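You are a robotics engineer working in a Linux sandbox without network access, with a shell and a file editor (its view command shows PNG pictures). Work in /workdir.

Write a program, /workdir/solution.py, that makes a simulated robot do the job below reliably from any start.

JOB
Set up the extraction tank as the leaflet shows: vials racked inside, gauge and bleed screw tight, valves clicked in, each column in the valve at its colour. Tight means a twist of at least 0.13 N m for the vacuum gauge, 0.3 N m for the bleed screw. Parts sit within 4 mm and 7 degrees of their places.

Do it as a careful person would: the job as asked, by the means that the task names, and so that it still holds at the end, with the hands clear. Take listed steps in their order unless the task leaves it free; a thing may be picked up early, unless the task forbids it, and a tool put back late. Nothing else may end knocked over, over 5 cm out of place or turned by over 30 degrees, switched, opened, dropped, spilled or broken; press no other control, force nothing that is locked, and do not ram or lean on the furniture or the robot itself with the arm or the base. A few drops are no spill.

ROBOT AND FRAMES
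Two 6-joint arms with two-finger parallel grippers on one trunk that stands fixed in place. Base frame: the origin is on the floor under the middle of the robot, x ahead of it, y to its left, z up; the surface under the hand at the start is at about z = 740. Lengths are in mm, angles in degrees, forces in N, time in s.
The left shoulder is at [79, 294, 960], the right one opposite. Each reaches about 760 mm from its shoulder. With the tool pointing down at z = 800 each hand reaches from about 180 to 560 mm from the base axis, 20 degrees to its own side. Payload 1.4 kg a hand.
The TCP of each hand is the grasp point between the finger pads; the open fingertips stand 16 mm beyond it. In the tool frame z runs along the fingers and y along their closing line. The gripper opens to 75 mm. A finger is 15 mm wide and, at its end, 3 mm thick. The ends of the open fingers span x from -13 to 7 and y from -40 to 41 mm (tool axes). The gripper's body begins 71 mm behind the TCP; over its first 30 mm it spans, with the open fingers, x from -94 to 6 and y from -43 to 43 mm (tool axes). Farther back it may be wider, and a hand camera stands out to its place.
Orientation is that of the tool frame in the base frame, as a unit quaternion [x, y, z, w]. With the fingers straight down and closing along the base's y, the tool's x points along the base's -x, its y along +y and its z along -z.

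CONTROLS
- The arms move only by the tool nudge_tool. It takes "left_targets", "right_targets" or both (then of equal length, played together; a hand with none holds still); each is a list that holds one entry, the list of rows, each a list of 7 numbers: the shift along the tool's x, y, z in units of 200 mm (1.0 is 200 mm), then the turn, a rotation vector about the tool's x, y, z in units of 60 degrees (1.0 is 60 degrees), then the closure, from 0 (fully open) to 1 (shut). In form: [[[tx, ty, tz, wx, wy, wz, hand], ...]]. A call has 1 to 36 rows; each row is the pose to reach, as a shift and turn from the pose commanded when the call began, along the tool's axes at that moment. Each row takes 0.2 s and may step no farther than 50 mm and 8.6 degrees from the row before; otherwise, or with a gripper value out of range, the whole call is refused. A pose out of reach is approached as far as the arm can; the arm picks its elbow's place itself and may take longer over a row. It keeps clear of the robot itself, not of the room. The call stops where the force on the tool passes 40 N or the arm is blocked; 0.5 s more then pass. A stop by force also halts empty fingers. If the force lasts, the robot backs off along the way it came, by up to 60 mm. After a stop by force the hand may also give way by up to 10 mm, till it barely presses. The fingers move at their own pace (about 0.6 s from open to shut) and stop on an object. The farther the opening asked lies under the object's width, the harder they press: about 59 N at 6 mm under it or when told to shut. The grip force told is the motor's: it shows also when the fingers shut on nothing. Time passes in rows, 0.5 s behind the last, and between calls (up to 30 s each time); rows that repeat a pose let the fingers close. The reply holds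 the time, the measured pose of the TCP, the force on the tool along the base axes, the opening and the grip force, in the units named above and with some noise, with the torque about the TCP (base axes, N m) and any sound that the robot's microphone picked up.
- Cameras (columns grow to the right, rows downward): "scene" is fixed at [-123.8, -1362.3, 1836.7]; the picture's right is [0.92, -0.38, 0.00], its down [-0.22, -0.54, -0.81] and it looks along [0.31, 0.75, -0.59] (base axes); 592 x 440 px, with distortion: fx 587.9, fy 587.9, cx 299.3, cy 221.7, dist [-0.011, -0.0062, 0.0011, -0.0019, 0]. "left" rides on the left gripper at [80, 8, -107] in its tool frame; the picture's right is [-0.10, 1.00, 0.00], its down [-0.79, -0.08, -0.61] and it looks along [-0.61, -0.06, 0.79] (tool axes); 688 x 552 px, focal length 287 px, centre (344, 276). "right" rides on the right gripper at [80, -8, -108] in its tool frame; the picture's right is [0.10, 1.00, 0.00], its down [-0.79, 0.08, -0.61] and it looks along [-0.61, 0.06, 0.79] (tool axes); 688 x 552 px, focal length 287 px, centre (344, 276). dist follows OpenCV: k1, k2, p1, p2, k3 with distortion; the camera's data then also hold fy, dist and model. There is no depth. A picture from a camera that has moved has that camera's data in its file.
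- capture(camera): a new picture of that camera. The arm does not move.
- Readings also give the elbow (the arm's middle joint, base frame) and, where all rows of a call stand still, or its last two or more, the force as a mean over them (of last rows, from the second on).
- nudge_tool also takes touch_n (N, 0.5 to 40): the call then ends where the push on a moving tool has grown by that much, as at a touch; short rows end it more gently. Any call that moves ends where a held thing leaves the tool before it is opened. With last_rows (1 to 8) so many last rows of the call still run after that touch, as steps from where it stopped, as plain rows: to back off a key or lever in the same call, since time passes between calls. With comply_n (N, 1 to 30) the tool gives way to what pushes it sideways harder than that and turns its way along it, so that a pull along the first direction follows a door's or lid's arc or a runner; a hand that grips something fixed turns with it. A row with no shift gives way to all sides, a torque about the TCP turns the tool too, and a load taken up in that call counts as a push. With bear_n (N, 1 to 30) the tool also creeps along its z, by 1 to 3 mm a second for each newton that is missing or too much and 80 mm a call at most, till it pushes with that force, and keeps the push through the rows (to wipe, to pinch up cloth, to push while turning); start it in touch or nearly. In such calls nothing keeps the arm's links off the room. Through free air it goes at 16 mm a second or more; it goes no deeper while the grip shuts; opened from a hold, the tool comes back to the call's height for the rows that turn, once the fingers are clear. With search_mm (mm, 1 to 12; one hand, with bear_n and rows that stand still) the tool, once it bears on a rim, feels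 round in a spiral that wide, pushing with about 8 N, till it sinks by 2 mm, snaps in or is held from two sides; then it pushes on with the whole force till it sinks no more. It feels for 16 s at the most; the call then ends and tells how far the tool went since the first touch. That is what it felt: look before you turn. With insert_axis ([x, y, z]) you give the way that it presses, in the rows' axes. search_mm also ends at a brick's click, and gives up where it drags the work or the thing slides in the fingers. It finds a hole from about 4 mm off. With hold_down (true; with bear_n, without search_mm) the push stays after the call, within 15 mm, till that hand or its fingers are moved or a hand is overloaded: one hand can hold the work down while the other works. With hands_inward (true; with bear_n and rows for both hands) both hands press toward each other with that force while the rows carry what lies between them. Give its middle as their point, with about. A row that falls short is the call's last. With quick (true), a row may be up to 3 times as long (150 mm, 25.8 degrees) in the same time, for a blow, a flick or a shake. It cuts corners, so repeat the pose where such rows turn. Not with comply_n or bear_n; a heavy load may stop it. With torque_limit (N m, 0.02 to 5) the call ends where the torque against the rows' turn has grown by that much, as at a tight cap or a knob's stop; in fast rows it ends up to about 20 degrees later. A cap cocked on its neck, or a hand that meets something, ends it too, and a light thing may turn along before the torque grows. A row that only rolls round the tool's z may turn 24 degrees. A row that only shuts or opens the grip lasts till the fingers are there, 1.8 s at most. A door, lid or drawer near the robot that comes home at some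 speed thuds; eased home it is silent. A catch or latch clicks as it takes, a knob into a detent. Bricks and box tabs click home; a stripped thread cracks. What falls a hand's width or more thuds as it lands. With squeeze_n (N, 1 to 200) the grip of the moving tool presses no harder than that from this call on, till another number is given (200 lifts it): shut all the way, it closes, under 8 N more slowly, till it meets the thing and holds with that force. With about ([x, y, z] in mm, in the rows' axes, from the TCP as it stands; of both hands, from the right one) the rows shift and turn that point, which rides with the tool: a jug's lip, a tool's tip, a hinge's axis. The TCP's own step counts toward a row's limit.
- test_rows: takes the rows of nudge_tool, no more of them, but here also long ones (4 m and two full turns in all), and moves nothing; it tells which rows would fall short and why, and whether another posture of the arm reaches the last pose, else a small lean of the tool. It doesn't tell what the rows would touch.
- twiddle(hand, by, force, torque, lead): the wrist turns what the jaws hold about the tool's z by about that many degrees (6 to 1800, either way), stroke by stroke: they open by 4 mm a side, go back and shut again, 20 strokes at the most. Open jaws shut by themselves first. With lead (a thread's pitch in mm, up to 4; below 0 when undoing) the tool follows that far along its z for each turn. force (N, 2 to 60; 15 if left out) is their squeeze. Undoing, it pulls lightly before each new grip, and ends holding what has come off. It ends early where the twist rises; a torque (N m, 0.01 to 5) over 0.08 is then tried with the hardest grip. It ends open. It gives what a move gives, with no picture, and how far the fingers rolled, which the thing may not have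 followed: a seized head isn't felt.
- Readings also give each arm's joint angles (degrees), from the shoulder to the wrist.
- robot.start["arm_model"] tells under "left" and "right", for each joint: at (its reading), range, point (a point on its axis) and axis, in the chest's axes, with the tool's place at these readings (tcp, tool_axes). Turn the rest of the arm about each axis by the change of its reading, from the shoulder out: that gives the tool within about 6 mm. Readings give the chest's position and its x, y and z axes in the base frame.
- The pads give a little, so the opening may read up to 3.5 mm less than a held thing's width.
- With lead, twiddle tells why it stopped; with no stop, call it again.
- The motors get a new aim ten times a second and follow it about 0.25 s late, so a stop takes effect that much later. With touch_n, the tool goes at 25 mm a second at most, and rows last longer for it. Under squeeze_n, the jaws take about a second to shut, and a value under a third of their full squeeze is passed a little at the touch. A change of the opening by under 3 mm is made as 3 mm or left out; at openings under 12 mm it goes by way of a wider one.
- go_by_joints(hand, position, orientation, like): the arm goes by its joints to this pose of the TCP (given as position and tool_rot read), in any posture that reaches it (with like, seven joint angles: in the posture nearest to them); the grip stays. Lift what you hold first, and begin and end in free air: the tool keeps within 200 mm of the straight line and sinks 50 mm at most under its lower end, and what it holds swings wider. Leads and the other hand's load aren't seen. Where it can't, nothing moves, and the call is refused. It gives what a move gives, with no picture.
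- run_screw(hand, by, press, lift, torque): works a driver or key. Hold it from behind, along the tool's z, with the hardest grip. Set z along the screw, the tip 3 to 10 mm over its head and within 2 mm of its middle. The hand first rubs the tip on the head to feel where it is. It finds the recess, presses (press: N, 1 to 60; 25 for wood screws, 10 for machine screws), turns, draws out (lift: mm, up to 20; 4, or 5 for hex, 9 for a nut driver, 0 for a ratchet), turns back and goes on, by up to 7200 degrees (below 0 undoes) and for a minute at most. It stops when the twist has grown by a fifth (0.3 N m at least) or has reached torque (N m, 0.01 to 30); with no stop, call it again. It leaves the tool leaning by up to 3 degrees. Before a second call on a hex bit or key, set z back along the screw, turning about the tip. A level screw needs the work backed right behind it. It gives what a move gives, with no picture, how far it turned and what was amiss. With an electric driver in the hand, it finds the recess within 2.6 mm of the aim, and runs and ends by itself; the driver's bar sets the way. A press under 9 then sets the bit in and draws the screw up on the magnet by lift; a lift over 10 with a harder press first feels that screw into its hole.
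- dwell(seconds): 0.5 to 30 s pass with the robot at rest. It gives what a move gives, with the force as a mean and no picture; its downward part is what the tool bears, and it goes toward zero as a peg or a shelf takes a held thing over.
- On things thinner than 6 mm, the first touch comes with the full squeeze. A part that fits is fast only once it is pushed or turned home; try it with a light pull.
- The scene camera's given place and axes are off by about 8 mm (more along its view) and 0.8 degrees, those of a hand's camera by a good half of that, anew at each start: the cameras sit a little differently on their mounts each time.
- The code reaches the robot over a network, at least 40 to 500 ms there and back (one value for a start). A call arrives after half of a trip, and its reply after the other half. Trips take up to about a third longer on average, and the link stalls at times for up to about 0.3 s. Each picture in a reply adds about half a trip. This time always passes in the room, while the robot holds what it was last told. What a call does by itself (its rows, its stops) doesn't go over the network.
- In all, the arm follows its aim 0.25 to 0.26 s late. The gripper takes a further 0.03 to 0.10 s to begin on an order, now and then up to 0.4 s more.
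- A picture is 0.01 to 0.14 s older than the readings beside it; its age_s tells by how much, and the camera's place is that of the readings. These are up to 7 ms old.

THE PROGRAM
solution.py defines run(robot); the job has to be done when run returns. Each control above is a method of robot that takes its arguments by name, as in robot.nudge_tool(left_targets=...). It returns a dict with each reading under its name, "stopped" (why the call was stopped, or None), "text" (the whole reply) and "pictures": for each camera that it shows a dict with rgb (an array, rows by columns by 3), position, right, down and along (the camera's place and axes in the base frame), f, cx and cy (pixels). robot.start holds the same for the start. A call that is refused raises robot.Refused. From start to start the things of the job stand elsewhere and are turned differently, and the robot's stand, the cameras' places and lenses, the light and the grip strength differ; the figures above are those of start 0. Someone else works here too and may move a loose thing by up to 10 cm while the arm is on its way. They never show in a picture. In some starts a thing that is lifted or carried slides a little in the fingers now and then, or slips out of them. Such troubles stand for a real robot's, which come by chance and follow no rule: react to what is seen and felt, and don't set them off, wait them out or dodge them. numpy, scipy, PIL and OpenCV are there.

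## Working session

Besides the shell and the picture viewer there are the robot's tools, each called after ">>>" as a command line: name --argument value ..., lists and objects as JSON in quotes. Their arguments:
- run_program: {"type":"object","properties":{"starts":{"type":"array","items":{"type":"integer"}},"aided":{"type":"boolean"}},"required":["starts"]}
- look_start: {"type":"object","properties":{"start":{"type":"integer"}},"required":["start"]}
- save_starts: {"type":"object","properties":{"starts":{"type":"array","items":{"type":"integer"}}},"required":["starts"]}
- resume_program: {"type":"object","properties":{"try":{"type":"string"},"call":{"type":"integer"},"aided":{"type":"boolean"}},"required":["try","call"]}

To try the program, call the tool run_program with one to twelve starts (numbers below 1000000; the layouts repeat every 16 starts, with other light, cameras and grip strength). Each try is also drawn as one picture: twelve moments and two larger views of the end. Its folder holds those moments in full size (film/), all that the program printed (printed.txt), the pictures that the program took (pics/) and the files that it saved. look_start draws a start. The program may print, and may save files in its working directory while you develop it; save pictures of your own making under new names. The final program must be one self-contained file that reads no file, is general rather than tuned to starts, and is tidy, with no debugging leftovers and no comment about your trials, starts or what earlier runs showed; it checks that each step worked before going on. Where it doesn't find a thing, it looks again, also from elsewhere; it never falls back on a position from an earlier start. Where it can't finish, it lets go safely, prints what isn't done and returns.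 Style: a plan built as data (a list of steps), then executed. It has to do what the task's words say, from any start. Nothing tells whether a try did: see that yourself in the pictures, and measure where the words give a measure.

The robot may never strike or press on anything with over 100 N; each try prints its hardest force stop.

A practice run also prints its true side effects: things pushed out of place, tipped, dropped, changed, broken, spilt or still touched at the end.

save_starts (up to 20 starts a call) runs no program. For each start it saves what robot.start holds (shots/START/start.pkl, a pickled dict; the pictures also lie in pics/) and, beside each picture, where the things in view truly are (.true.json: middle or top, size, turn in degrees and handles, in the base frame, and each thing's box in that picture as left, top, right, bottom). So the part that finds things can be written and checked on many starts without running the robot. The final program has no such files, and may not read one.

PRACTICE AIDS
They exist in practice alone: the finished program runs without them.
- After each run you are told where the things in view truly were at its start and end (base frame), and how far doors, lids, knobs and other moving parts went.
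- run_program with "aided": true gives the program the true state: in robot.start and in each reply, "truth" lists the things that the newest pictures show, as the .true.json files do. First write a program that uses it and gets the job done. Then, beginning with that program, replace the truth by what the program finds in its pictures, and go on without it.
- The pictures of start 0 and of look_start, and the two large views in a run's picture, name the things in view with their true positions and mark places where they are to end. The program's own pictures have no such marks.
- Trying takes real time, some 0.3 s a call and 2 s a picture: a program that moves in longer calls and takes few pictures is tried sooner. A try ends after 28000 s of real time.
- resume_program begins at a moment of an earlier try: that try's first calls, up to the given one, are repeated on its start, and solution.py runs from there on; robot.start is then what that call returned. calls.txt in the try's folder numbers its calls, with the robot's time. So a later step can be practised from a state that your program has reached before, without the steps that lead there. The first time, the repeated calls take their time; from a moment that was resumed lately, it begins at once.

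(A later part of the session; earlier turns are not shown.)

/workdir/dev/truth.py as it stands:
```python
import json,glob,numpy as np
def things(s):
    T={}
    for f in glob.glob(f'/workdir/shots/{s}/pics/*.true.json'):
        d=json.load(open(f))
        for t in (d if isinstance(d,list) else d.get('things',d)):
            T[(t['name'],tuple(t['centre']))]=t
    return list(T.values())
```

```bash
cd /workdir && cat src/h_hands.py
```

```text
# ---------------------------------------------------------------- picking and placing

SQUEEZE = {"vial": 30, **dict.fromkeys(COLOURS, 30)}
FULL_SQUEEZE = 200


def nowhere(places):
    return np.zeros(len(places), bool)


def downward(newtons):
    return np.array([0, 0, -newtons, 0, 0, 0.0])


def offset_from(thing, seat):
    """How far a thing is beside and above its seat, and by how many degrees it leans or is turned."""
    T = inverse(seat_frame(seat)) @ thing.pose()
    degrees = gap(T, np.eye(4))[1] if thing.kind in LONG_GRIPS else np.degrees(np.arccos(np.clip(T[2, 2], -1, 1)))
    return norm(T[:2, 3]), T[2, 3], degrees


def is_seated(thing, seat):
    if thing.lost or thing.parent is not seat.host:
        return False
    beside, above, degrees = offset_from(thing, seat)
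    return seat.host is None or beside < 4 and -4.5 < above < seat.slack + 1 and degrees < 7


class Hands:
    """Takes hold of things and puts them down, looking before and after."""

    def __init__(self, body, belief, arms, eyes):
        self.body, self.belief, self.arms, self.eyes = body, belief, arms, eyes

    def hover(self, hand, T, rise, opening=None):
        """Goes over a frame, drawn in toward the shoulder as far as the reach demands."""
        inward = unit((hand.chain.points[0] - T[:3, 3]) * [1, 1, 0])
        for back in range(0, 80, 4):
            q = hand.solve(shifted(T, rise * UP + back * inward))
            if q is not None:
                return self.arms.travel(hand, q, opening)
        raise Trouble("the %s hand can't reach that far" % hand.name)

    def rise(self, hand, mm):
        """Lifts a hand straight up, as far as it gets."""
        start = hand.pose()
        path = [hand.solve(shifted(start, z * UP)) for z in np.linspace(0, mm, int(mm / 9) + 2)[1:]]
        path = [q for q in path if q is not None]
        return not path or self.arms.follow(hand, path)

    def relax(self, hand):
        self.arms.follow(hand, [hand.q] * 2, slop=0)

    def confirm(self, hand, thing):
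        """Looks whether a thing is where it is believed to be, and finds it if it isn't."""
        before = thing.middle()
        if self.eyes.look(hand).get(thing, 1) > 0.45:
            return norm(thing.middle() - before) < 7
        back = hand.q
        self.eyes.relocate(thing, hand)
        if norm(thing.middle() - before) > 4:
            return False
        self.arms.park(self.belief.other(hand))
        self.arms.travel(hand, back)
        return True

    def stance(self, hand, thing, grip, seat=None, near=None):
        """The best way to stand at a thing or at its seat; a little tighter than planned will do."""
        T, rise = (thing.pose(), lift_of(thing)) if seat is None else (seat_frame(seat), seat.depth + HOVER)
        room = Room(self.belief, hand, [thing], alone=True)
        for tight, higher in ((0, rise), (-2.5, rise - 8)):
            stance = Stances(room, thing, alike(thing, T), higher, seat is None, tight).best(grip, near)
            if stance.frame is not None:
                return stance
        raise Trouble("there is no room for the hand at the %s" % thing.name)

    def straddle(self, hand, thing, grip):
        """Brings the open fingers round a thing; gives their stance, or None if it has been moved."""
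        self.arms.park(self.belief.other(hand))
        stance = self.stance(hand, thing, grip)
        over = apply(thing.pose(), thing.shape.extremes)[:, 2].max() + 14 - stance.frame[2, 3] + 16
        self.hover(hand, stance.frame, over + 16, stance.opening)
        if not self.confirm(hand, thing):
            return None
        stance = self.stance(hand, thing, grip, near=hand.q)
        if gap(hand.pose(), stance.frame)[1] > 20:
            self.hover(hand, stance.frame, over + 16)
        hand.drive.closure = 1 - stance.opening / FULL_OPENING
        above, side = shifted(stance.frame, (over - 6) * UP), stance.frame[:3, 1]
        slack = (stance.opening - grip.width) / 2
        for attempt in range(4):
            self.arms.follow(hand, self.arms.straight(hand, above))
            if abs((hand.pose() - above)[:3, 3] @ side) < 0.3 * slack + 0.3 * attempt and gap(hand.pose(), above)[0] < 6:
                break
            self.rise(hand, 14)
        for attempt in range(5):
            self.arms.follow(hand, self.arms.straight(hand, stance.frame, 8), slop=6)
            error = (hand.pose() - stance.frame)[:3, 3]
            if (abs(error @ side) < 0.4 * slack + 1 + 0.5 * attempt and abs(error @ cross(UP, side)) < 2.2 + 0.6 * attempt
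                    and -3.5 - 0.5 * attempt < error[2] < 2 + 0.5 * attempt):
                return stance
            self.arms.follow(hand, self.arms.straight(hand, above))
        raise Trouble("the fingers don't get round the %s" % thing.name)

    def grasp(self, hand, thing, grip):
        """Takes hold of a thing; False if it has been moved."""
        stance = self.straddle(hand, thing, grip)
        if stance is None:
            return False
        self.arms.open(hand, 0, squeeze_n=SQUEEZE.get(thing.kind, FULL_SQUEEZE))
        if not grip.width - 5 < hand.opening < grip.width + 5.5:
            self.let_go(hand, stance.opening, 50)
            self.eyes.relocate(thing, hand)
            raise Trouble("the fingers have missed the %s" % thing.name)
        # The pads centre the thing and turn it square to them.
        nominal = inverse(grip.frame)
        seen = min((inverse(hand.pose()) @ T for T in alike(thing, thing.pose())), key=lambda T: gap(T, nominal)[1])
        pinch = apply(grip.frame, PADS)
        local = twisted(nominal, np.r_[(apply(seen, pinch) - PADS) * [1, 0, 1], turn_of(seen[:3, :3] @ nominal[:3, :3].T) * [0, 1, 0]],
                        np.array(PADS, float))
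        hand.source = Seat(None, thing.pose(), 8)
        self.belief.put(thing, hand.pose() @ local, grip_doubt(0.8, 2) + spread(0.2, 0.5), hand, apply(hand.pose(), PADS))
        hand.held, hand.gripped = thing, hand.opening
        return True

    def holds(self, hand):
        return hand.held is not None and hand.opening > 0.65 * hand.gripped

    def check_hold(self, hand):
        if not self.holds(hand):
            raise Trouble("the %s has slipped out" % hand.held.name)

    def pick(self, hand, thing, grip):
        lift = lift_of(thing)
        if not self.grasp(hand, thing, grip):
            return False
        thing.sunk_to = 0.0
        self.rise(hand, lift + 8)
        self.check_hold(hand)
        self.eyes.look(hand)
        return True

    def let_go(self, hand, opening, rise):
        """Eases off, opens and lifts the hand."""
        self.relax(hand)
        self.arms.open(hand, opening)
        self.rise(hand, rise)

    def release(self, hand, seat, opening):
        thing, T = hand.held, hand.held.pose()
        if seat.host and thing.kind in ROUND_GRIPS:
            T = shifted(seat_frame(seat), max(offset_from(thing, seat)[1], 0) * UP)
        self.belief.put(thing, T, seated_doubt(thing, 1.5), seat.host)
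        thing.sunk_to = seat_frame(seat)[2, 3] + seat.depth if seat.host else 0.0
        hand.held = None
        self.let_go(hand, opening, apply(T, thing.shape.extremes)[:, 2].max() + 36 - hand.pose()[2, 3])

    def carry(self, hand, seat):
        """Brings what a hand holds over a seat; gives the thing's frame to be within it, and the opening to let go with."""
        thing = hand.held
        for _ in range(3):
            stance = self.stance(hand, thing, Grip(inverse(thing.local), hand.opening, 0), seat)
            final = inverse(seat_frame(seat)) @ stance.frame @ thing.local
            rim = -np.inf if seat.host is None else apply(seat.host.root().pose(), seat.host.root().shape.extremes)[:, 2].max()
            self.hover(hand, stance.frame, max(seat.depth, rim - seat_frame(seat)[2, 3] - 3) + HOVER)
            self.check_hold(hand)
            if seat.host is None or self.confirm(hand, seat.host):
                return final, stance.opening
        raise Trouble("the %s doesn't stay in its place" % seat.host.name)

    def aim_at(self, hand, seat, final, height):
        """The tool's frame at which what it holds is at a height over its seat."""
        return shifted(seat_frame(seat) @ final @ inverse(hand.held.local), height * UP)

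    def height(self, hand, seat):
        return offset_from(hand.held, seat)[1]

    def astray(self, hand, seat):
        """How far the foot of a held thing is from being over its seat."""
        thing = hand.held
        feet = np.outer([-1, 1], [thing.shape.half[0] * (thing.kind in LONG_GRIPS), 0, 0])
        return np.linalg.norm(apply(inverse(seat_frame(seat)) @ thing.pose(), feet)[:, :2] - feet[:, :2], axis=1).max()

    def lower(self, hand, mm):
        """Goes straight down from where the hand is; the soft joints give way to what it meets."""
        self.arms.follow(hand, self.arms.straight(hand, shifted(hand.pose(), -mm * UP), 4), slop=0)
        self.check_hold(hand)

    def press(self, hand, seat):
        """Bears down on a held thing, ever harder, till it snaps in or is seen to stand on the rim; then eases off."""
        snaps, last = self.body.snaps, 0.0
        for newtons in seat.pushes:
            ramp = np.r_[np.linspace(last, newtons, int((newtons - last) / 3) + 2)[1:], newtons]
            going = self.arms.follow(hand, [hand.q] * len(ramp), [downward(force) for force in ramp], slop=0)
            last = newtons if going else 0.0
            if not going or self.body.snaps > snaps or self.height(hand, seat) > seat.depth - 0.5:
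                break
        ramp = np.linspace(last, 0, int(last / 6) + 2)[1:]
        self.arms.follow(hand, [hand.q] * len(ramp), [downward(force) for force in ramp], slop=0)
        self.check_hold(hand)

    def peck(self, hand, seat, final):
        """Lines a held thing up just over its seat's mouth and tries to bring it home."""
        snaps = self.body.snaps
        for attempt in range(5):
            mouth = self.aim_at(hand, seat, final, seat.depth + 4)
            high = shifted(mouth, 9 * UP)
            self.arms.follow(hand, self.arms.straight(hand, high) + self.arms.straight(hand, mouth, 4, high))
            if self.astray(hand, seat) < 0.7 + 0.2 * attempt:
                break
        self.lower(hand, self.height(hand, seat) - max(seat.depth - 12, -2))
        if seat.depth > 15 and self.height(hand, seat) < seat.depth - 5:
            self.arms.follow(hand, self.arms.straight(hand, self.aim_at(hand, seat, final, 9), 8), slop=0)
            self.lower(hand, self.height(hand, seat) + 3)
        if self.body.snaps == snaps and (self.height(hand, seat) > 1 or max(seat.pushes) > 5):
            self.press(hand, seat)
        return self.body.snaps > snaps or -5 < self.height(hand, seat) < seat.slack

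    def insert(self, hand, seat):
        """Puts what a hand holds into a seat and keeps hold of it; gives the opening to let go with."""
        final, opening = self.carry(hand, seat)
        if seat.host is None:
            self.arms.follow(hand, self.arms.straight(hand, self.aim_at(hand, seat, final, 6), 6))
            self.lower(hand, apply(hand.held.pose(), hand.held.shape.extremes)[:, 2].min() - BENCH + 3)
            return opening
        for _ in range(7):
            if self.peck(hand, seat, final):
                return opening
            self.rise(hand, seat.depth + HOVER - self.height(hand, seat))
            self.check_hold(hand)
            if not self.confirm(hand, seat.host):
                final, opening = self.carry(hand, seat)
        raise Trouble("the %s doesn't go into the %s" % (hand.held.name, seat.host.name))

    def recover(self):
        """Brings the belief and the hands in order after a step has gone wrong."""
        for hand in self.belief.hands.values():
            if hand.held is not None:
                self.relax(hand)
            if self.holds(hand):
                self.set_down(hand)
            elif hand.held is not None:
                thing, hand.held = hand.held, None
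                thing.local, thing.parent, thing.lost = thing.pose(), None, True
                self.rise(hand, 30)

    def set_down(self, hand):
        """Puts what a hand holds in the handiest free place."""
        thing, stop = hand.held, hand.source
        self.rise(hand, 30)
        self.eyes.look(hand)
        if thing.kind in ROUND_GRIPS:
            planner, grip = Planner(self.belief, thing), Grip(inverse(thing.local), hand.opening, 0)
            side, best = list(self.belief.hands.values()).index(hand), np.inf
            for extra, seat in planner.stops(nowhere):
                stances = planner.at(seat)[side]
                if extra + stances.bound(grip) < best and extra + stances.best(grip).cost < best:
                    best, stop = extra + stances.best(grip).cost, seat
        self.release(hand, stop, self.insert(hand, stop))
        self.confirm(hand, thing)

    def find(self, thing):
        """Looks for a thing that is lost."""
        if thing.lost:
            y = 0 if thing.local is None else thing.middle()[1]
            hand = self.belief.hands["left" if y >= 0 else "right"]
            (self.eyes.comb if thing.local is None else self.eyes.relocate)(thing, hand)

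    def bring(self, thing, seat, keep_off=nowhere, aside=False):
        """Brings a thing to a seat, by way of a stop if need be; with aside, only to a stop."""
        for _ in range(8):
            self.find(thing)
            hand, grip, first = Planner(self.belief, thing).plan(seat, keep_off, aside)
            try:
                if self.pick(hand, thing, grip):
                    self.release(hand, first, self.insert(hand, first))
                    if self.confirm(hand, thing) and (aside or first is seat) and is_seated(thing, first):
                        return
            except Trouble as trouble:
                print("Trying again, since %s." % trouble)
                thing.failed.append((hand.name, id(grip)))
                self.recover()
        raise Trouble("the %s couldn't be brought to its place" % thing.name)

    # ------------------------------------------------------------ screwing

    def swing(self, hand, centre, degrees, newtons=0.0, slop=np.inf):
        """Turns a hand about the upright through a point; gives the twist in N m that holds it back at the end."""
        start = hand.swung
        angles = np.linspace(0, degrees, int(abs(degrees) / 7) + 2)
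        frames = [twisted(start, np.r_[0, 0, 0, np.radians(angle) * UP], centre) for angle in angles]
        path = [hand.solve(T) for T in frames]
        if any(q is None for q in path):
            raise Trouble("the %s hand can't turn that far" % hand.name)
        hand.swung = frames[-1]
        self.arms.follow(hand, path[1:], [downward(newtons)] * len(path), slop=slop)
        rates = (path[-1] - path[-2]) / abs(np.radians(angles[1]))
        return float(SPRINGS * rates @ (path[-1] - hand.q))

    def sweep(self, hand, thing, T, opening):
        """The widest range of turns about an upright thing that a hand has from a frame, as its two ends in degrees."""
        room, ends = Room(self.belief, hand, [thing], alone=True), [0, 0]
        for k, step in enumerate((-5, 5)):
            while abs(ends[k]) < 240:
                q = hand.solve(twisted(T, np.r_[0, 0, 0, np.radians(ends[k] + step) * UP], thing.middle()))
                if q is None or hand.leeway(q) < 5 or room.passage(q, opening) < 1:
                    break
                ends[k] += step
        return ends

    def twister(self, thing):
        """The hand and the grip for turning an upright thing; at a pitch of 15 degrees the wrist stays right over it."""
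        options = []
        for stances, grip in product(Planner(self.belief, thing).source, grips(thing.kind)):
            pitch = np.degrees(np.arctan2(grip.frame[0, 2], -grip.frame[2, 2]))
            if -1 < pitch < 46 and stances.best(grip).frame is not None:
                low, high = self.sweep(stances.hand, thing, *stances.best(grip)[1:])
                if high - low > 30:
                    options.append((grip.cost + abs(pitch - 15) / 10 - (high - low) / 50, stances.hand, grip))
        if not options:
            raise Trouble("no hand can turn the %s" % thing.name)
        return min(options, key=lambda option: option[0])[1:]

    def tighten(self, thing, torque):
        """Screws a thing down stroke by stroke. The squeeze is so light that the pads slip soon after the torque is reached."""
        hand, grip = self.twister(thing)
        stance = self.straddle(hand, thing, grip)
        if stance is None:
            raise Trouble("the %s doesn't stay in its place" % thing.name)
        low, high = self.sweep(hand, thing, stance.frame, stance.opening)
        hand.swung, centre, angle = stance.frame, thing.middle(), 0
        squeeze = 1000 * torque / grip.width
        try:
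            for _ in range(16):
                self.swing(hand, centre, high - angle)
                self.arms.open(hand, 0, squeeze_n=squeeze)
                if abs(hand.opening - grip.width) > 4:
                    raise Trouble("the fingers have missed the %s" % thing.name)
                twists = []
                for part in np.diff(np.linspace(high, low, int((high - low) / 40) + 2)):
                    twists.append(self.swing(hand, centre, part, slop=0))
                angle = low
                if min(twists[-2:]) > 0.5 * torque:
                    return
                self.arms.open(hand, stance.opening)
            raise Trouble("the %s doesn't get tight" % thing.name)
        finally:
            self.let_go(hand, stance.opening, 45)

    # ------------------------------------------------------------ the bench and the tank

    def feels_bench(self, hand, x, y):
        """Whether the shut fingers meet the bench at a place."""
        self.arms.park(self.belief.other(hand))
        room = Room(self.belief, hand)
        for yaw in (0, -45, 45, -90, 90):
            T = tool([x, y, BENCH], yaw * hand.side, 5) @ frame([0, 0, -16])
            postures = [hand.solve(shifted(T, z * UP)) for z in (20, 70)]
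            if all(q is not None and room.passage(q, 0) > 6 for q in postures) and hand.solve(shifted(T, -15 * UP)) is not None:
                self.arms.travel(hand, postures[1], 0)
                self.arms.follow(hand, self.arms.straight(hand, shifted(T, 10 * UP)))
                self.arms.follow(hand, self.arms.straight(hand, shifted(T, -14 * UP), 4), slop=0)
                met = hand.pose()[2, 3] > T[2, 3] - 6
                self.rise(hand, 70)
                return met
        return False

    def wall_grip(self, hand, T, pitch):
        """The tool's frame that pinches the end wall on a hand's side, for a frame of the tank."""
        left = T[:3, 0] * np.sign(T[1, 0])
        return tool(T[:3, 3] + hand.side * 126.5 * left + 83 * UP, heading(left) - 90, pitch) @ frame([8, 0, -7])

    def draw(self, tank, goal):
        """Slides the tank over the bench with both hands."""
        hands, pitches = list(self.belief.hands.values()), {}
        for hand in hands:
            for pitch in range(15, 70, 5):
                postures = [hand.solve(shifted(self.wall_grip(hand, T, pitch), z * UP)) for T in (tank.pose(), goal) for z in (0, 45)]
                if all(q is not None and hand.leeway(q) > 5 for q in postures):
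                    pitches.setdefault(hand, pitch)
            if hand not in pitches:
                raise Trouble("the tank is out of reach")
        for hand in hands:
            self.arms.park(hand)
        for hand in hands:
            self.hover(hand, self.wall_grip(hand, tank.pose(), pitches[hand]), 45, 26)
            if not self.confirm(hand, tank):
                return
        for hand in hands:
            for z in (26, 0):
                self.arms.follow(hand, self.arms.straight(hand, shifted(self.wall_grip(hand, tank.pose(), pitches[hand]), z * UP), 8))
        for hand in hands:
            self.arms.open(hand, 0, squeeze_n=FULL_SQUEEZE)
        pull = 7.0
        for _ in range(4 * all(2 < hand.opening < 11 for hand in hands)):
            start, before = tank.pose(), [hand.pose() for hand in hands]
            if norm((goal - start)[:2, 3]) < 5:
                break
            shares = np.linspace(0, 1, int(gap(start, goal)[0] / 5) + 3)[1:]
            paths = {hand.name: [hand.solve(blend(start, goal, s) @ inverse(start) @ T) for s in shares] for hand, T in zip(hands, before)}
            if any(q is None for path in paths.values() for q in path):
                break
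            wrench = np.r_[pull * unit((goal - start)[:3, 3]), 0, 0, 0]
            self.body.follow(paths, {name: [wrench] * len(shares) for name in paths}, slop=0)
            self.arms.sync()
            (a, b), (c, d) = [apply(T, PADS) for T in before], [apply(hand.pose(), PADS) for hand in hands]
            moved = np.r_[(c + d - a - b) / 2 * [1, 1, 0], angle_about(UP, b - a, d - c) * UP]
            tank.local = twisted(tank.local, moved, (a + b) / 2)
            self.belief.loosen(tank, resting_doubt(tank, 2.5), tank.middle())
            pull += 1.5
        self.body.follow({hand.name: [hand.q] * 2 for hand in hands}, slop=0)
        for hand in hands:
            self.arms.open(hand, 26)
        for hand in hands:
            self.rise(hand, 45)
        for hand in hands:
            self.confirm(hand, tank)
```

```bash
cd /workdir && cat src/i_job.py dev/head.py dev/dry.py dev/build.sh
```

```text
# ---------------------------------------------------------------- the job

class Job:
    """The steps of the leaflet."""

    def __init__(self, robot):
        self.body = Body(robot)
        self.belief = Belief(self.body, robot.start["pictures"])
        self.arms = Arms(self.body, self.belief)
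        self.eyes = Eyes(self.body, self.belief, self.arms)
        self.hands = Hands(self.body, self.belief, self.arms, self.eyes)
        self.parts = self.eyes.parts
        self.tank, self.rack, self.lid = (self.parts[kind][0] for kind in ("tank", "rack", "lid"))

    def survey(self):
        self.eyes.survey()
        for thing in (self.tank, self.rack):
            self.hands.find(thing)

    def feel_edge(self, wanted, y):
        """Feels how far toward a wanted x the bench goes on in front of the parts."""
        area, hand = self.belief.area, self.belief.hands["left" if y > 0 else "right"]
        for x in np.arange(max(wanted, area[0, 0] - 80), area[0, 0] - 12, 16):
            if self.hands.feels_bench(hand, x, y):
                area[0, 0] = x
                return

    def berth(self, thing, wanted, sliding):
        """The frame nearest to a wanted x that a long thing can take, and the small parts that are in its way."""
        start, others = thing.pose(), [other for other in self.belief.known() if other.parent is None and other is not thing]
        outline = Shape(brick(thing.shape.half[0], thing.shape.half[1], (-10, 200), "black"))
        clouds = [apply(other.pose(), other.shape.cloud) for other in others]
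        small = np.array([other.shape.radius < 60 for other in others])
        R = spin(90 * np.sign(start[1, 0]))
        best = start[0, 3] - 8, start, []
        for aside in range(-40, 41, 5):
            for x in np.arange(max(wanted, self.belief.area[0, 0] + 0.55 * thing.shape.half[1]), best[0], 3):
                goal = frame([x, start[1, 3] + aside, start[2, 3]], R)
                way = [inverse(blend(start, goal, s)) for s in (np.linspace(0.3, 1, 4) if sliding else [1])]
                touched = np.array([min(outline.distance(apply(T, cloud)).min() for T in way) for cloud in clouds]) < 6 + 2 * sliding
                if not (touched & ~small).any():
                    cost = x + 0.15 * abs(aside) + 15 * touched.sum()
                    if cost < best[0]:
                        best = cost, goal, [other for other, hit in zip(others, touched) if hit]
                    break
        return best[1:]

    def lane(self, places):
        return np.abs(places[:, 1] - self.tank.middle()[1]) < 200

    def draw_tank(self, wanted):
        """Makes room in front of the tank and slides it toward the robot."""
        if self.tank.pose()[0, 3] < wanted + 10:
            return
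        row = sorted((thing for thing in (self.rack, self.lid) if thing.parent is None), key=lambda thing: thing.middle()[0])
        row.append(self.tank)
        gaps = [a.shape.half[1] + b.shape.half[1] + 10 for a, b in zip(row, row[1:])]
        self.feel_edge(wanted - sum(gaps) - 0.55 * row[0].shape.half[1], row[0].middle()[1])
        for k, thing in enumerate(row):
            for _ in range(3):
                goal, in_the_way = self.berth(thing, wanted - sum(gaps[k:]), thing is self.tank)
                if thing.pose()[0, 3] - goal[0, 3] < 10:
                    break
                for other in in_the_way:
                    self.hands.bring(other, self.port(0), self.lane, aside=True)
                if thing is self.tank:
                    self.hands.draw(thing, goal)
                else:
                    self.hands.bring(thing, Seat(None, goal, 8))

    def in_tank(self, thing, height, depth, slack):
        flipped = thing.pose()[:3, 0] @ self.tank.pose()[:3, 0] < 0
        return Seat(self.tank, frame([0, 0, height], spin(180 * flipped)), depth, slack)

    def from_left(self, k):
        """The number of the port that is the kth from the robot's left."""
        return k if self.lid.pose()[1, 0] < 0 else len(SLOTS) - 1 - k

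    def port(self, k):
        return Seat(self.lid, frame([SLOTS[self.from_left(k)], 0, 15.6]), 10, 2.5, (10, 18, 26, 34))

    def set_rack(self):
        self.hands.bring(self.rack, self.in_tank(self.rack, 14.2, 79, 4))

    def bring_one(self, kind, seat):
        """Brings the handiest of several like things to a seat."""
        free = [thing for thing in self.parts[kind] if thing.parent not in (self.rack, self.lid)]
        thing = min(free, key=lambda thing: np.inf if thing.lost else thing.middle()[0] + 300 * (thing.pose()[2, 2] < 0.9))
        self.hands.bring(thing, seat)

    def rack_vial(self, k):
        self.bring_one("vial", Seat(self.rack, frame([SLOTS[k], 0, 5]), 46.7, 3))

    def set_lid(self):
        self.hands.bring(self.lid, self.in_tank(self.lid, 87.7, 6, 3))

    def screw_on(self, kind, x, torque):
        thing = self.parts[kind][0]
        self.hands.bring(thing, Seat(self.lid, frame([x, 0, 26]), 11, 9, (3,)))
        self.hands.tighten(thing, torque)

    def click_valve(self, k):
        self.bring_one("valve", self.port(k))

    def set_column(self, k):
        k = self.from_left(k)
        self.hands.bring(self.parts[COLOURS[k]][0], Seat(self.lid, frame([SLOTS[k], 0, 38.6]), 9, 4.5, (4, 8)))


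PLAN = [
    ("survey",),
    ("draw_tank", 470),
    ("set_rack",),
    ("draw_tank", 400),
    *[("rack_vial", k) for k in range(5)],
    ("set_lid",),
    ("screw_on", "gauge", -STUD, 0.25),
    ("screw_on", "screw", STUD, 0.45),
    *[("click_valve", k) for k in range(5)],
    *[("set_column", k) for k in range(5)],
]

# ======== development only
import pickle, time, sys, traceback, re
np.set_printoptions(precision=1,suppress=True,linewidth=190)
LOG=open('log.txt','w'); REC=[None]; LOOKS=[]
def say(*a): print('%4d %5.0f'%(len(REC[0].calls),REC[0].clock) if REC[0] else '',*a,file=LOG,flush=True)
class Recorder:
    """keeps every call and reply, so that a run can be replayed offline"""
    def __init__(s,robot): s.r=robot; s.start=robot.start; s.Refused=robot.Refused; s.calls=[]; s.npic=0; s.clock=0; REC[0]=s
    def __getattr__(s,name):
        def call(**k):
            try: r=getattr(s.r,name)(**k)
            except s.r.Refused as e: s.calls.append((name,k,str(e))); say('REFUSED',name,e); raise
            small=r
            if r.get('pictures'): small={**r,'pictures':{n:{**p,'rgb':cv2.imencode('.png',np.asarray(p['rgb']))[1]} for n,p in r['pictures'].items()}}
            s.calls.append((name,k,small)); s.npic+=name=='capture'; s.clock=r.get('clock',s.clock)
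            if name!='capture':
                t=' | '.join(l for l in r['text'].split('\n') if l.strip() and not re.match(r'(clock|left|right|chest)[ _:]',l))
                if t or r['stopped']: say('     <%s>'%name,r['stopped'] or '',t[:400])
            return r
        return call
    def save(s):
        pickle.dump((dict(s.start),s.calls),open('calls.pkl','wb')); pickle.dump(LOOKS,open('looks.pkl','wb'))
def dump(belief):
    return dict(things=[(t.kind,None if t.local is None else t.pose(),t.sunk_to,t.lost) for t in belief.things if t.shape],area=belief.area,
                hands={n:(h.errors,h.camera.local) for n,h in belief.hands.items()})
def which(robot):
    S={0:-123.8,1:343.5,2:180.3,3:-171.7,4:141.2,5:171.1,6:-85.6,7:166.2,8:221.7,9:230.7,10:51.,11:19.2,12:-40.2,13:57.6,14:71.9,15:260.1}
    return min(S,key=lambda k:abs(S[k]-robot.start['pictures']['scene']['position'][0]))
def trace(cls,name,after=None,before=None):
    if not hasattr(cls,name): return
    f=getattr(cls,name)
    def g(self,*a,**k):
        b=before(self,*a,**k) if before else None
        r=f(self,*a,**k)
        if after:
            t=after(self,r,b,*a,**k)
            if t: say(*t)
        return r
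    setattr(cls,name,g)
def rel(t,seat):
    T=inverse(seat_frame(seat))@t.pose(); return T[:3,3], 'lean %.1f'%offset_from(t,seat)[2]
def posed(T): return '(%d %d %d y%.0f p%.0f)'%(*T[:3,3],heading(T[:3,1])-90,np.degrees(np.arctan2(T[:3,2]@cross(T[:3,1],UP),-T[2,2])))
def alpha(g): return np.degrees(np.arctan2(g.frame[0,2],-g.frame[2,2]))
def _look(s,r,b,hand,*a,**k):
    LOOKS.append(dict(call=len(REC[0].calls),eye=hand.camera.pose(),things=[(t.kind,t.pose(),r.get(t)) for t in s.belief.known()]))
    o=['  look',hand.name[0],' '.join('%s%.2f'%(t.kind[:3],v) for t,v in r.items() if v<.6 or t is hand.held)]
    if hand.held and b is not None: o+=['shift',apply(hand.held.local,[0,0,0])-b[:3,3],'%.1fdeg'%gap(hand.held.local,b)[1]]
    return o
trace(Eyes,'look',_look,lambda s,hand,*a,**k:hand.held and hand.held.local)
trace(Eyes,'relocate',lambda s,r,b,t,h,*a,**k:['  RELOCATED',t.kind,b,'->',t.middle(),'axis',t.pose()[:3,2]],lambda s,t,h,*a,**k:(say('  relocate',t.kind),None if t.local is None else t.middle())[1])
trace(Planner,'plan',lambda s,r,b,seat,*a,**k:[' plan',s.thing.kind,s.thing.middle(),'axis',s.thing.pose()[:3,2],r[0].name,'a%.0f w%.0f'%(alpha(r[1]),r[1].width),apply(r[1].frame,PADS),'cost %.1f'%getattr(s,'cost',0),'' if r[2] is seat else 'STOP %s'%seat_frame(r[2])[:3,3],'%.1fs'%(time.process_time()-b)],lambda *a,**k:time.process_time())
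trace(Hands,'straddle',lambda s,r,b,h,t,g,*a,**k:['  straddle',posed(r.frame),'err',(h.pose()-r.frame)[:3,3],'open %.0f'%r.opening] if r else ['  MOVED',t.kind])
trace(Hands,'grasp',lambda s,r,b,h,t,g,*a,**k:r and ['  grasp %.1f/%.1f %.0fN'%(h.opening,g.width,h.drive.grip_force)])
trace(Hands,'carry',lambda s,r,b,h,seat,*a,**k:['  carry',posed(h.pose()),'open %.1f'%h.opening,*rel(h.held,seat)])
SEAT=[None]
trace(Hands,'carry',None,lambda s,h,seat:SEAT.__setitem__(0,seat))
def off(h):
    T=seat_frame(SEAT[0]); return h.held.pose()[:3,3]-T[:3,3]
trace(Hands,'lower',lambda s,r,b,h,g,*a,**k:['   lower',b,'->',off(h),'F',h.drive.force],lambda s,h,g,*a,**k:off(h))
trace(Arms,'follow',lambda s,r,b,h,p,w=None,**k:w and h.held and ['    push %.0f'%-w[-1][2],off(h),'F',h.drive.force,'lean %.1f'%offset_from(h.held,SEAT[0])[2]])
trace(Hands,'swing',lambda s,r,b,h,c,d,*a,**k:['   swing %.0f: %.2f'%(d,r),'ft %.2f'%h.drive.torque[2],'err',(h.pose()-h.swung)[:3,3],'o %.1f %.0fN'%(h.opening,h.drive.grip_force)])
trace(Hands,'feels_bench',lambda s,r,b,h,x,y:['  bench at %.0f'%x,r])
for _n in('peck','feel'): trace(Hands,_n,lambda s,r,b,h,seat,*a,_n=_n,**k:['  '+_n,r,*rel(h.held,seat)])
trace(Hands,'bring',lambda s,r,b,t,seat,*a,**k:[' brought',t.kind,*rel(t,seat)])
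trace(Hands,'draw',lambda s,r,b,t,g,*a,**k:[' drawn',b,'->',t.pose()[:3,3],'goal',g[:3,3],'yaw %.1f'%heading(t.pose()[:3,0])],lambda s,t,*a,**k:t.pose()[:3,3])
def execute(robot,plan):
    robot=Recorder(robot); job=Job(robot); failed=0
    try:
        for step in plan:
            say('STEP',step)
            try: getattr(job,step[0])(*step[1:])
            except Trouble as e:
                say('FAILED',e); print('FAILED',step,e); failed+=1
                if step[0] in('survey','set_rack','set_lid') or failed>3: break
                job.hands.recover()
            if step[0]=='survey': pickle.dump(dump(job.belief),open('survey.pkl','wb')); say('lost',[t.kind for t in job.belief.things if t.lost])
            robot.save()
        for t in job.belief.known():
            if t.parent is not None: say('final',t.kind,t.local[:3,3],t.local[:3,2]*57)
    except Exception: say(traceback.format_exc()); print(traceback.format_exc()[-300:])
    finally: robot.save(); print('clock %.0f pics %d cpu %.0f'%(robot.clock,robot.npic,time.process_time()))
_print=print
def print(*a,**k):
    if 'file' not in k: say('PRINT',*a)
    _print(*a,**k)
"""dry run of the plan on a saved world: ideal arms, no pictures"""
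import sys,pickle,glob,os
src=''.join(open(f).read() for f in sorted(glob.glob('/workdir/src/*.py')))
open('/tmp/all.py','w').write(src); os.chdir('/tmp'); exec(compile(src,'/tmp/all.py','exec'))
WIDTH=[0]
def follow(self,paths,wrenches=None,slop=0,**o):
    for n,p in paths.items():
        d=self.drives[n]; d.q=d.aim=d.motors=np.array(p[-1]); d.opening=WIDTH[0] if d.closure>=1 else 75*(1-d.closure)
        assert d.q.shape==(6,)
    return True
Body.follow=follow
Body.send=lambda s,aims,**o:follow(s,aims)
Body.take=lambda s,r:r
Eyes.look=lambda s,h,*a,**k:{}
_g=Hands.grasp
def grasp(s,h,t,g,*a,**k): WIDTH[0]=g.width; return _g(s,h,t,g,*a,**k)
Hands.grasp=grasp
_d=Hands.draw
def draw(s,*a,**k): WIDTH[0]=7; return _d(s,*a,**k)
Hands.draw=draw
_t=Hands.tighten
def tighten(s,t,tq):
    WIDTH[0]=grips(t.kind)[0].width; sw=Hands.swing; Hands.swing=lambda *a,**k:sw(*a,**k)+1
    try: _t(s,t,tq)
    finally: Hands.swing=sw
Hands.tighten=tighten
_f=Hands.feels_bench
def feels(s,h,x,y):
    rise=Hands.rise; Hands.rise=lambda *a:(rise(*a),OK.append(1)); OK=[]
    try: _f(s,h,x,y)
    finally: Hands.rise=rise
    return bool(OK) and x>EDGE[0]
Hands.feels_bench=feels; EDGE=[0]
def survey(self):
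    B=self.belief; W=pickle.load(open(f'/workdir/dev/world{S}.pkl','rb'))
    for t,(k,T,sunk,lost) in zip(B.things[2:],W['things']):
        if not lost: B.put(t,T,spread(1,1)); t.sunk_to=sunk
    for n,(e,c) in W['hands'].items(): B.hands[n].errors=e
    B.area=W['area']; EDGE[0]=self.parts['tank'][0].local[0,3]-335
Eyes.survey=survey
exec(compile(open('/workdir/dev/head.py').read(),'/workdir/dev/head.py','exec'))
class Fake:
    Refused=KeyError
    def __init__(s,st): s.start=st
    def __getattr__(s,n): return lambda **k:dict(text='',stopped=None)
for S in map(int,sys.argv[1:]):
    LOG=open(f'/tmp/dry{S}.txt','w'); _print('==',S,flush=True); execute(Fake(pickle.load(open(f'/workdir/shots/{S}/start.pkl','rb'))),PLAN)
#!/bin/bash
cd /workdir; cat src/*.py "$@" > solution.py; python -c "import ast;ast.parse(open('solution.py').read())"; wc -l solution.py
```

```bash
cd /workdir && cat dev/svshow.py dev/topview.py dev/show.py dev/plan_test.py; ls runs runs/009_start2; cat start0/pics/000_scene.json | head -50
```

```text
"""svshow.py run k,k,.. [scale]: survey pictures with the surveyed world and the trunk drawn in"""
from plan_test import *
run=sys.argv[1]; start,S=shots_of(run); body,B,arms,eyes=setup(FakeRobot(start)); W=pickle.load(open(f'runs/{run}/survey.pkl','rb'))
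for t,(k,T,sunk,lost) in zip(B.things[2:],W['things']):
    if not lost: B.put(t,T,spread(1,1)); t.sunk_to=sunk
for n,(e,c) in W['hands'].items(): B.hands[n].errors=e; B.hands[n].camera.local=c
tr=Thing('x',None); tr.shape=Shape(brick((-65,158),428,(780,850),'black')); tr.local=np.eye(4)
s=float(sys.argv[3]) if len(sys.argv)>3 else 1; ims=[]
for k in map(int,sys.argv[2].split(',')):
    n,p,r=S[k]; ims.append(wire(View(B,B.hands[n],p,r),B,B.known()+[tr],s))
sheet(ims,max(1,int(1500//ims[0].shape[1])),'v/a.png')
from plan_test import *
def top(B,s=1.0,box=((130,-560),(760,380)),extra=()):
    (x0,y0),(x1,y1)=box; im=np.full((int((x1-x0)*s),int((y1-y0)*s),3),170,np.uint8)
    P=lambda p:np.c_[(y1-p[:,1])*s,(x1-p[:,0])*s]
    items=[]
    for shape,T in [(t.shape,t.pose()) for t in B.known()]+list(extra):
        tones=iter(shape.tones)
        for c,o in zip(shape.corners,shape.opaque):
            if o: items.append((apply(T,c),next(tones)))
        for x,y,r,lo,hi in shape.rods:
            a=np.linspace(0,6.28,20); items.append((apply(T,np.vstack([np.c_[x+r*np.cos(a),y+r*np.sin(a),0*a+z] for z in(lo,hi)])),next(tones)))
    for pts,tone in sorted(items,key=lambda i:i[0][:,2].max()):
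        cv2.fillConvexPoly(im,cv2.convexHull((P(pts)*16).astype(np.int32)),tuple(float(v) for v in np.clip(tone[::-1]*170,0,255)),cv2.LINE_AA,4)
    for y in(-300,300):
        for r in(470,): cv2.circle(im,tuple(int(v) for v in P(np.array([[60,y]]))[0]),int(r*s),(0,0,0),1)
    return im
if __name__=='__main__':
    ims=[]
    for s in map(int,sys.argv[1:]):
        body,B,arms,eyes=load(s); im=top(B,.75); cv2.putText(im,str(s),(5,20),0,.7,(0,0,0),2); ims.append(im)
    sheet(ims,2,'v/top.png')
"""show.py run call[,call..] [scale] [crop radius] [kind]: pictures of a run with the belief drawn in"""
from rep import *
def picture(run,call,s=1.,r=None,kind=None,wire=True,cache={}):
    if run not in cache: cache[run]=pickle.load(open(f'runs/{run}/calls.pkl','rb'))[1],pickle.load(open(f'runs/{run}/looks.pkl','rb'))
    calls,L=cache[run]; k=max(i for i in range(min(call,len(calls))) if calls[i][0]=='capture'); p=list(full(calls[k][2])['pictures'].values())[0]
    im=np.ascontiguousarray(cv2.resize(p['rgb'][...,::-1],None,fx=s,fy=s,interpolation=cv2.INTER_CUBIC)); c=np.array([344,276]); at=np.array([344,150])
    for l in [l for l in L if l['call']==k+1]:
        eye=l['eye']; best=1e9
        for kd,T,sh in l['things']:
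            P=(apply(T,SHAPES[kd].edges(apply(inverse(T),eye[:3,3]),3 if s<3 else 1.5)[0])-eye[:3,3])@eye[:3,:3]; P=P[P[:,2]>30]
            px=c-.5+p['f']*P[:,:2]/P[:,2:]
            if kd==kind and len(P) and P[:,2].mean()<best: best=P[:,2].mean(); at=px.mean(0)
            for q in px[(np.abs(px-c)<400).all(1)] if wire else (): cv2.circle(im,tuple(np.round(((q+.5)*s-.5)*16).astype(int)),int(7*s**.5),(0,255,0) if sh is None or sh>.55 else (0,0,255),-1,cv2.LINE_AA,4)
    if r: x,y=int(np.clip(at[0],r,688-r)*s),int(np.clip(at[1],r,552-r)*s); r=int(r*s); im=im[y-r:y+r,x-r:x+r]
    im=np.ascontiguousarray(im[::-1,::-1]); cv2.putText(im,'%s %d'%(run[-7:],k+1),(4,14),0,.45,(0,255,255),1); return im
if __name__=='__main__':
    a=sys.argv[1:]; s=float(a[2]) if len(a)>2 else .7; r=int(a[3]) if len(a)>3 else None
    ims=[picture(a[0],int(c.rstrip('n')),s,r,a[4] if len(a)>4 else None,c[-1]!='n') for c in a[1].split(',')]
    sheet(ims,max(1,min(len(ims),1500//ims[0].shape[1])),'v/a.png')
from rep import *
def load(s):
    st=pickle.load(open(f'shots/{s}/start.pkl','rb')); body,B,arms,eyes=setup(FakeRobot(st)); W=pickle.load(open(f'dev/world{s}.pkl','rb'))
    for t,(k,T,sunk,lost) in zip(B.things[2:],W['things']):
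        if not lost: B.put(t,T,spread(1,1)); t.sunk_to=sunk
    for n,(e,c) in W['hands'].items(): B.hands[n].errors=e
    B.area=W['area']; return body,B,arms,eyes
def show(P,hand,grip,seat,final):
    a=np.degrees(np.arctan2(grip.frame[0,2],-grip.frame[2,2])); return '%s%d/%.0f%s'%(hand.name[0],round(a),P.cost,'' if seat is final else '>hole' if seat.host else '>bench')
def do(B,t,seat):
    o=[]
    for k in range(3):
        t0=time.time(); P=Planner(B,t)
        try: h,g,first=P.plan(seat,lambda p:np.zeros(len(p),bool))
        except Trouble as e: o.append('FAIL'); first=seat; h=None
        if h: o.append(show(P,h,g,first,seat)+('(%.0fs)'%(time.time()-t0) if time.time()-t0>4 else ''))
        B.put(t,seat_frame(first),spread(1,1),first.host)
        if first is seat: break
    return ''.join(o)
if __name__=='__main__':
  for s in map(int,sys.argv[2:]):
    body,B,arms,eyes=load(s); p=eyes.parts; tank,rack,lid=p['tank'][0],p['rack'][0],p['lid'][0]
    P0=Planner(B,rack); tank.local=frame([min(float(sys.argv[1]),tank.local[0,3]),tank.local[1,3],740],spin(-90)); L=lid.local; lid.lost=True
    o=[do(B,rack,Seat(tank,frame([0,0,12.7]),80))]; lid.lost=False; lid.local=frame([tank.local[0,3]-100,tank.local[1,3],740],spin(-90))
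    o+=['V']+[do(B,v,Seat(rack,frame([x,0,9.2]),71)) for v,x in zip(p['vial'],SLOTS)]
    o+=['L',do(B,lid,Seat(tank,frame([0,0,86.7]),6)),'G',do(B,p['gauge'][0],Seat(lid,frame([-STUD,0,26]),11)),do(B,p['screw'][0],Seat(lid,frame([STUD,0,26]),11))]
    o+=['v']+[do(B,v,Seat(lid,frame([x,0,15.6]),10)) for v,x in zip(p['valve'],SLOTS) if not v.lost]
    o+=['C']+[do(B,p[c][0],Seat(lid,frame([x,0,37.6]),10)) for c,x in zip(COLOURS,SLOTS)]
    print(s,*o,flush=True)
runs:
002_start0
003_start0
003_start10
003_start2
003_start4
004_start0
004_start10
004_start2
004_start3
005_start0
005_start13
005_start3
005_start6
006_start0
006_start1
006_start10
006_start11
006_start2
006_start3
006_start4
006_start5
006_start6
006_start7
006_start8
006_start9
007_start0
007_start2
007_start6
007_start8
008_start0
008_start1
008_start13
008_start14
008_start15
008_start4
008_start6
008_start9
009_start0
009_start13
009_start14
009_start2
009_start3
009_start4
009_start8

runs/009_start2:
calls.pkl
calls.txt
film
film.png
log.txt
looks.pkl
pics
printed.txt
solution.py
survey.pkl
{"position": [-123.8, -1362.3, 1836.7], "right": [0.9239, -0.3826, 0.0], "down": [-0.2246, -0.5423, -0.8096], "along": [0.3098, 0.748, -0.5869], "f": 587.9, "cx": 299.3, "cy": 221.7, "fy": 587.9, "dist": [-0.011, -0.0062, 0.0011, -0.0019, 0], "model": "radial", "age_s": 0.047}
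```

View /workdir/shots/3/pics/000_scene.png

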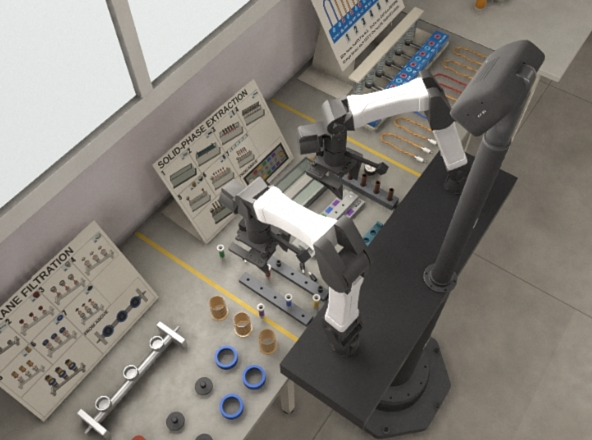

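```bash
cd /workdir && export OPENBLAS_NUM_THREADS=1 && cat dev/rep.py && python dev/svshow.py 009_start3 0,1,2,3,4,5,6,7,8,9,10,11 0.54
```

```text
from lib import *
import time
from truth import things as truth_things
class End(Exception): pass
class Replay:
    Refused=KeyError
    def __init__(s,run):
        s.start,s.calls=pickle.load(open(f'/workdir/runs/{run}/calls.pkl','rb')); s.k=0; s.npic=0
    def __getattr__(s,name):
        def call(**k):
            if s.k>=len(s.calls): raise End()
            n,k0,r=s.calls[s.k][:3]; s.k+=1
            if n!=name: raise End('diverged at %d: %s for %s'%(s.k,name,n))
            s.npic+=name=='capture'
            return full(r)
        return call
def full(r):
    if r.get('pictures'): r=dict(r); r['pictures']={n:{**p,'rgb':cv2.imdecode(p['rgb'],-1)} for n,p in r['pictures'].items()}
    return r
def setup(robot):
    body=Body(robot); B=Belief(body,robot.start['pictures']); arms=Arms(body,B); return body,B,arms,Eyes(body,B,arms)
def shots_of(run):
    "(hand, picture, readings) of every capture"
    R=Replay(run); body=Body(R); out=[]
    for c in R.calls:
        n,k,r=c[:3]
        if isinstance(r,str) or n=='test_rows': continue
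        if n=='capture': out.append((k['camera'],full(r)['pictures'][k['camera']],c[3] if len(c)>3 else body.readings()))
        else: body.take(r)
    return R.start,out
def offline_survey(run):
    start,S=shots_of(run); body,B,arms,eyes=setup(FakeRobot(start)); V=[]; left=list(S)
    def views_of(hand,looks,origin=(0,0)):
        for _ in looks:
            if not left or left[0][0]!=hand.name: return
            n,p,r=left.pop(0); V.append(View(B,hand,p,r)); V[-1].grey=hand.grey; yield V[-1]
    eyes.views_of=views_of; eyes.survey(); return B,eyes,V
def wire(view,B,things,s=2,gain=150):
    B.advance(view.readings); eye=view.hand.camera.pose()
    im=np.ascontiguousarray(cv2.resize(np.clip(view.image*gain,0,255).astype(np.uint8)[...,::-1],None,fx=s,fy=s,interpolation=cv2.INTER_CUBIC))
    for t in things:
        T=t.pose(); pts=t.shape.edges(apply(inverse(T),eye[:3,3]),3)[0]; px,l=view.project(eye,apply(T,pts))
        for p in px[(l[:,2]>30)&view.inside(px)]: cv2.circle(im,tuple(np.round(((p+.5)*s-.5)*16).astype(int)),10,(0,255,0),-1,cv2.LINE_AA,4)
    return np.ascontiguousarray(im[::-1,::-1])
def compare(B,s):
    TT=truth_things(s%16); C=np.array([t['centre'] for t in TT]); lid=B.things[2]
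    W=[T for k,T in true_things(s) if k=='lid'][0]@inverse(lid.pose()); o=[]
    for t in B.things[2:]:
        if t.lost: o.append(t.kind[:3]+':LOST'); continue
        c=apply(W,t.middle()); d=np.linalg.norm(C-c,axis=1).min()
        if d>4 and t.kind not in('strip','tray'): o.append('%s:%.1f'%(t.kind[:3],d) if d<15 else '%s(%d,%d,%d)'%(t.kind[:3],*c))
    return ' '.join(o)
```

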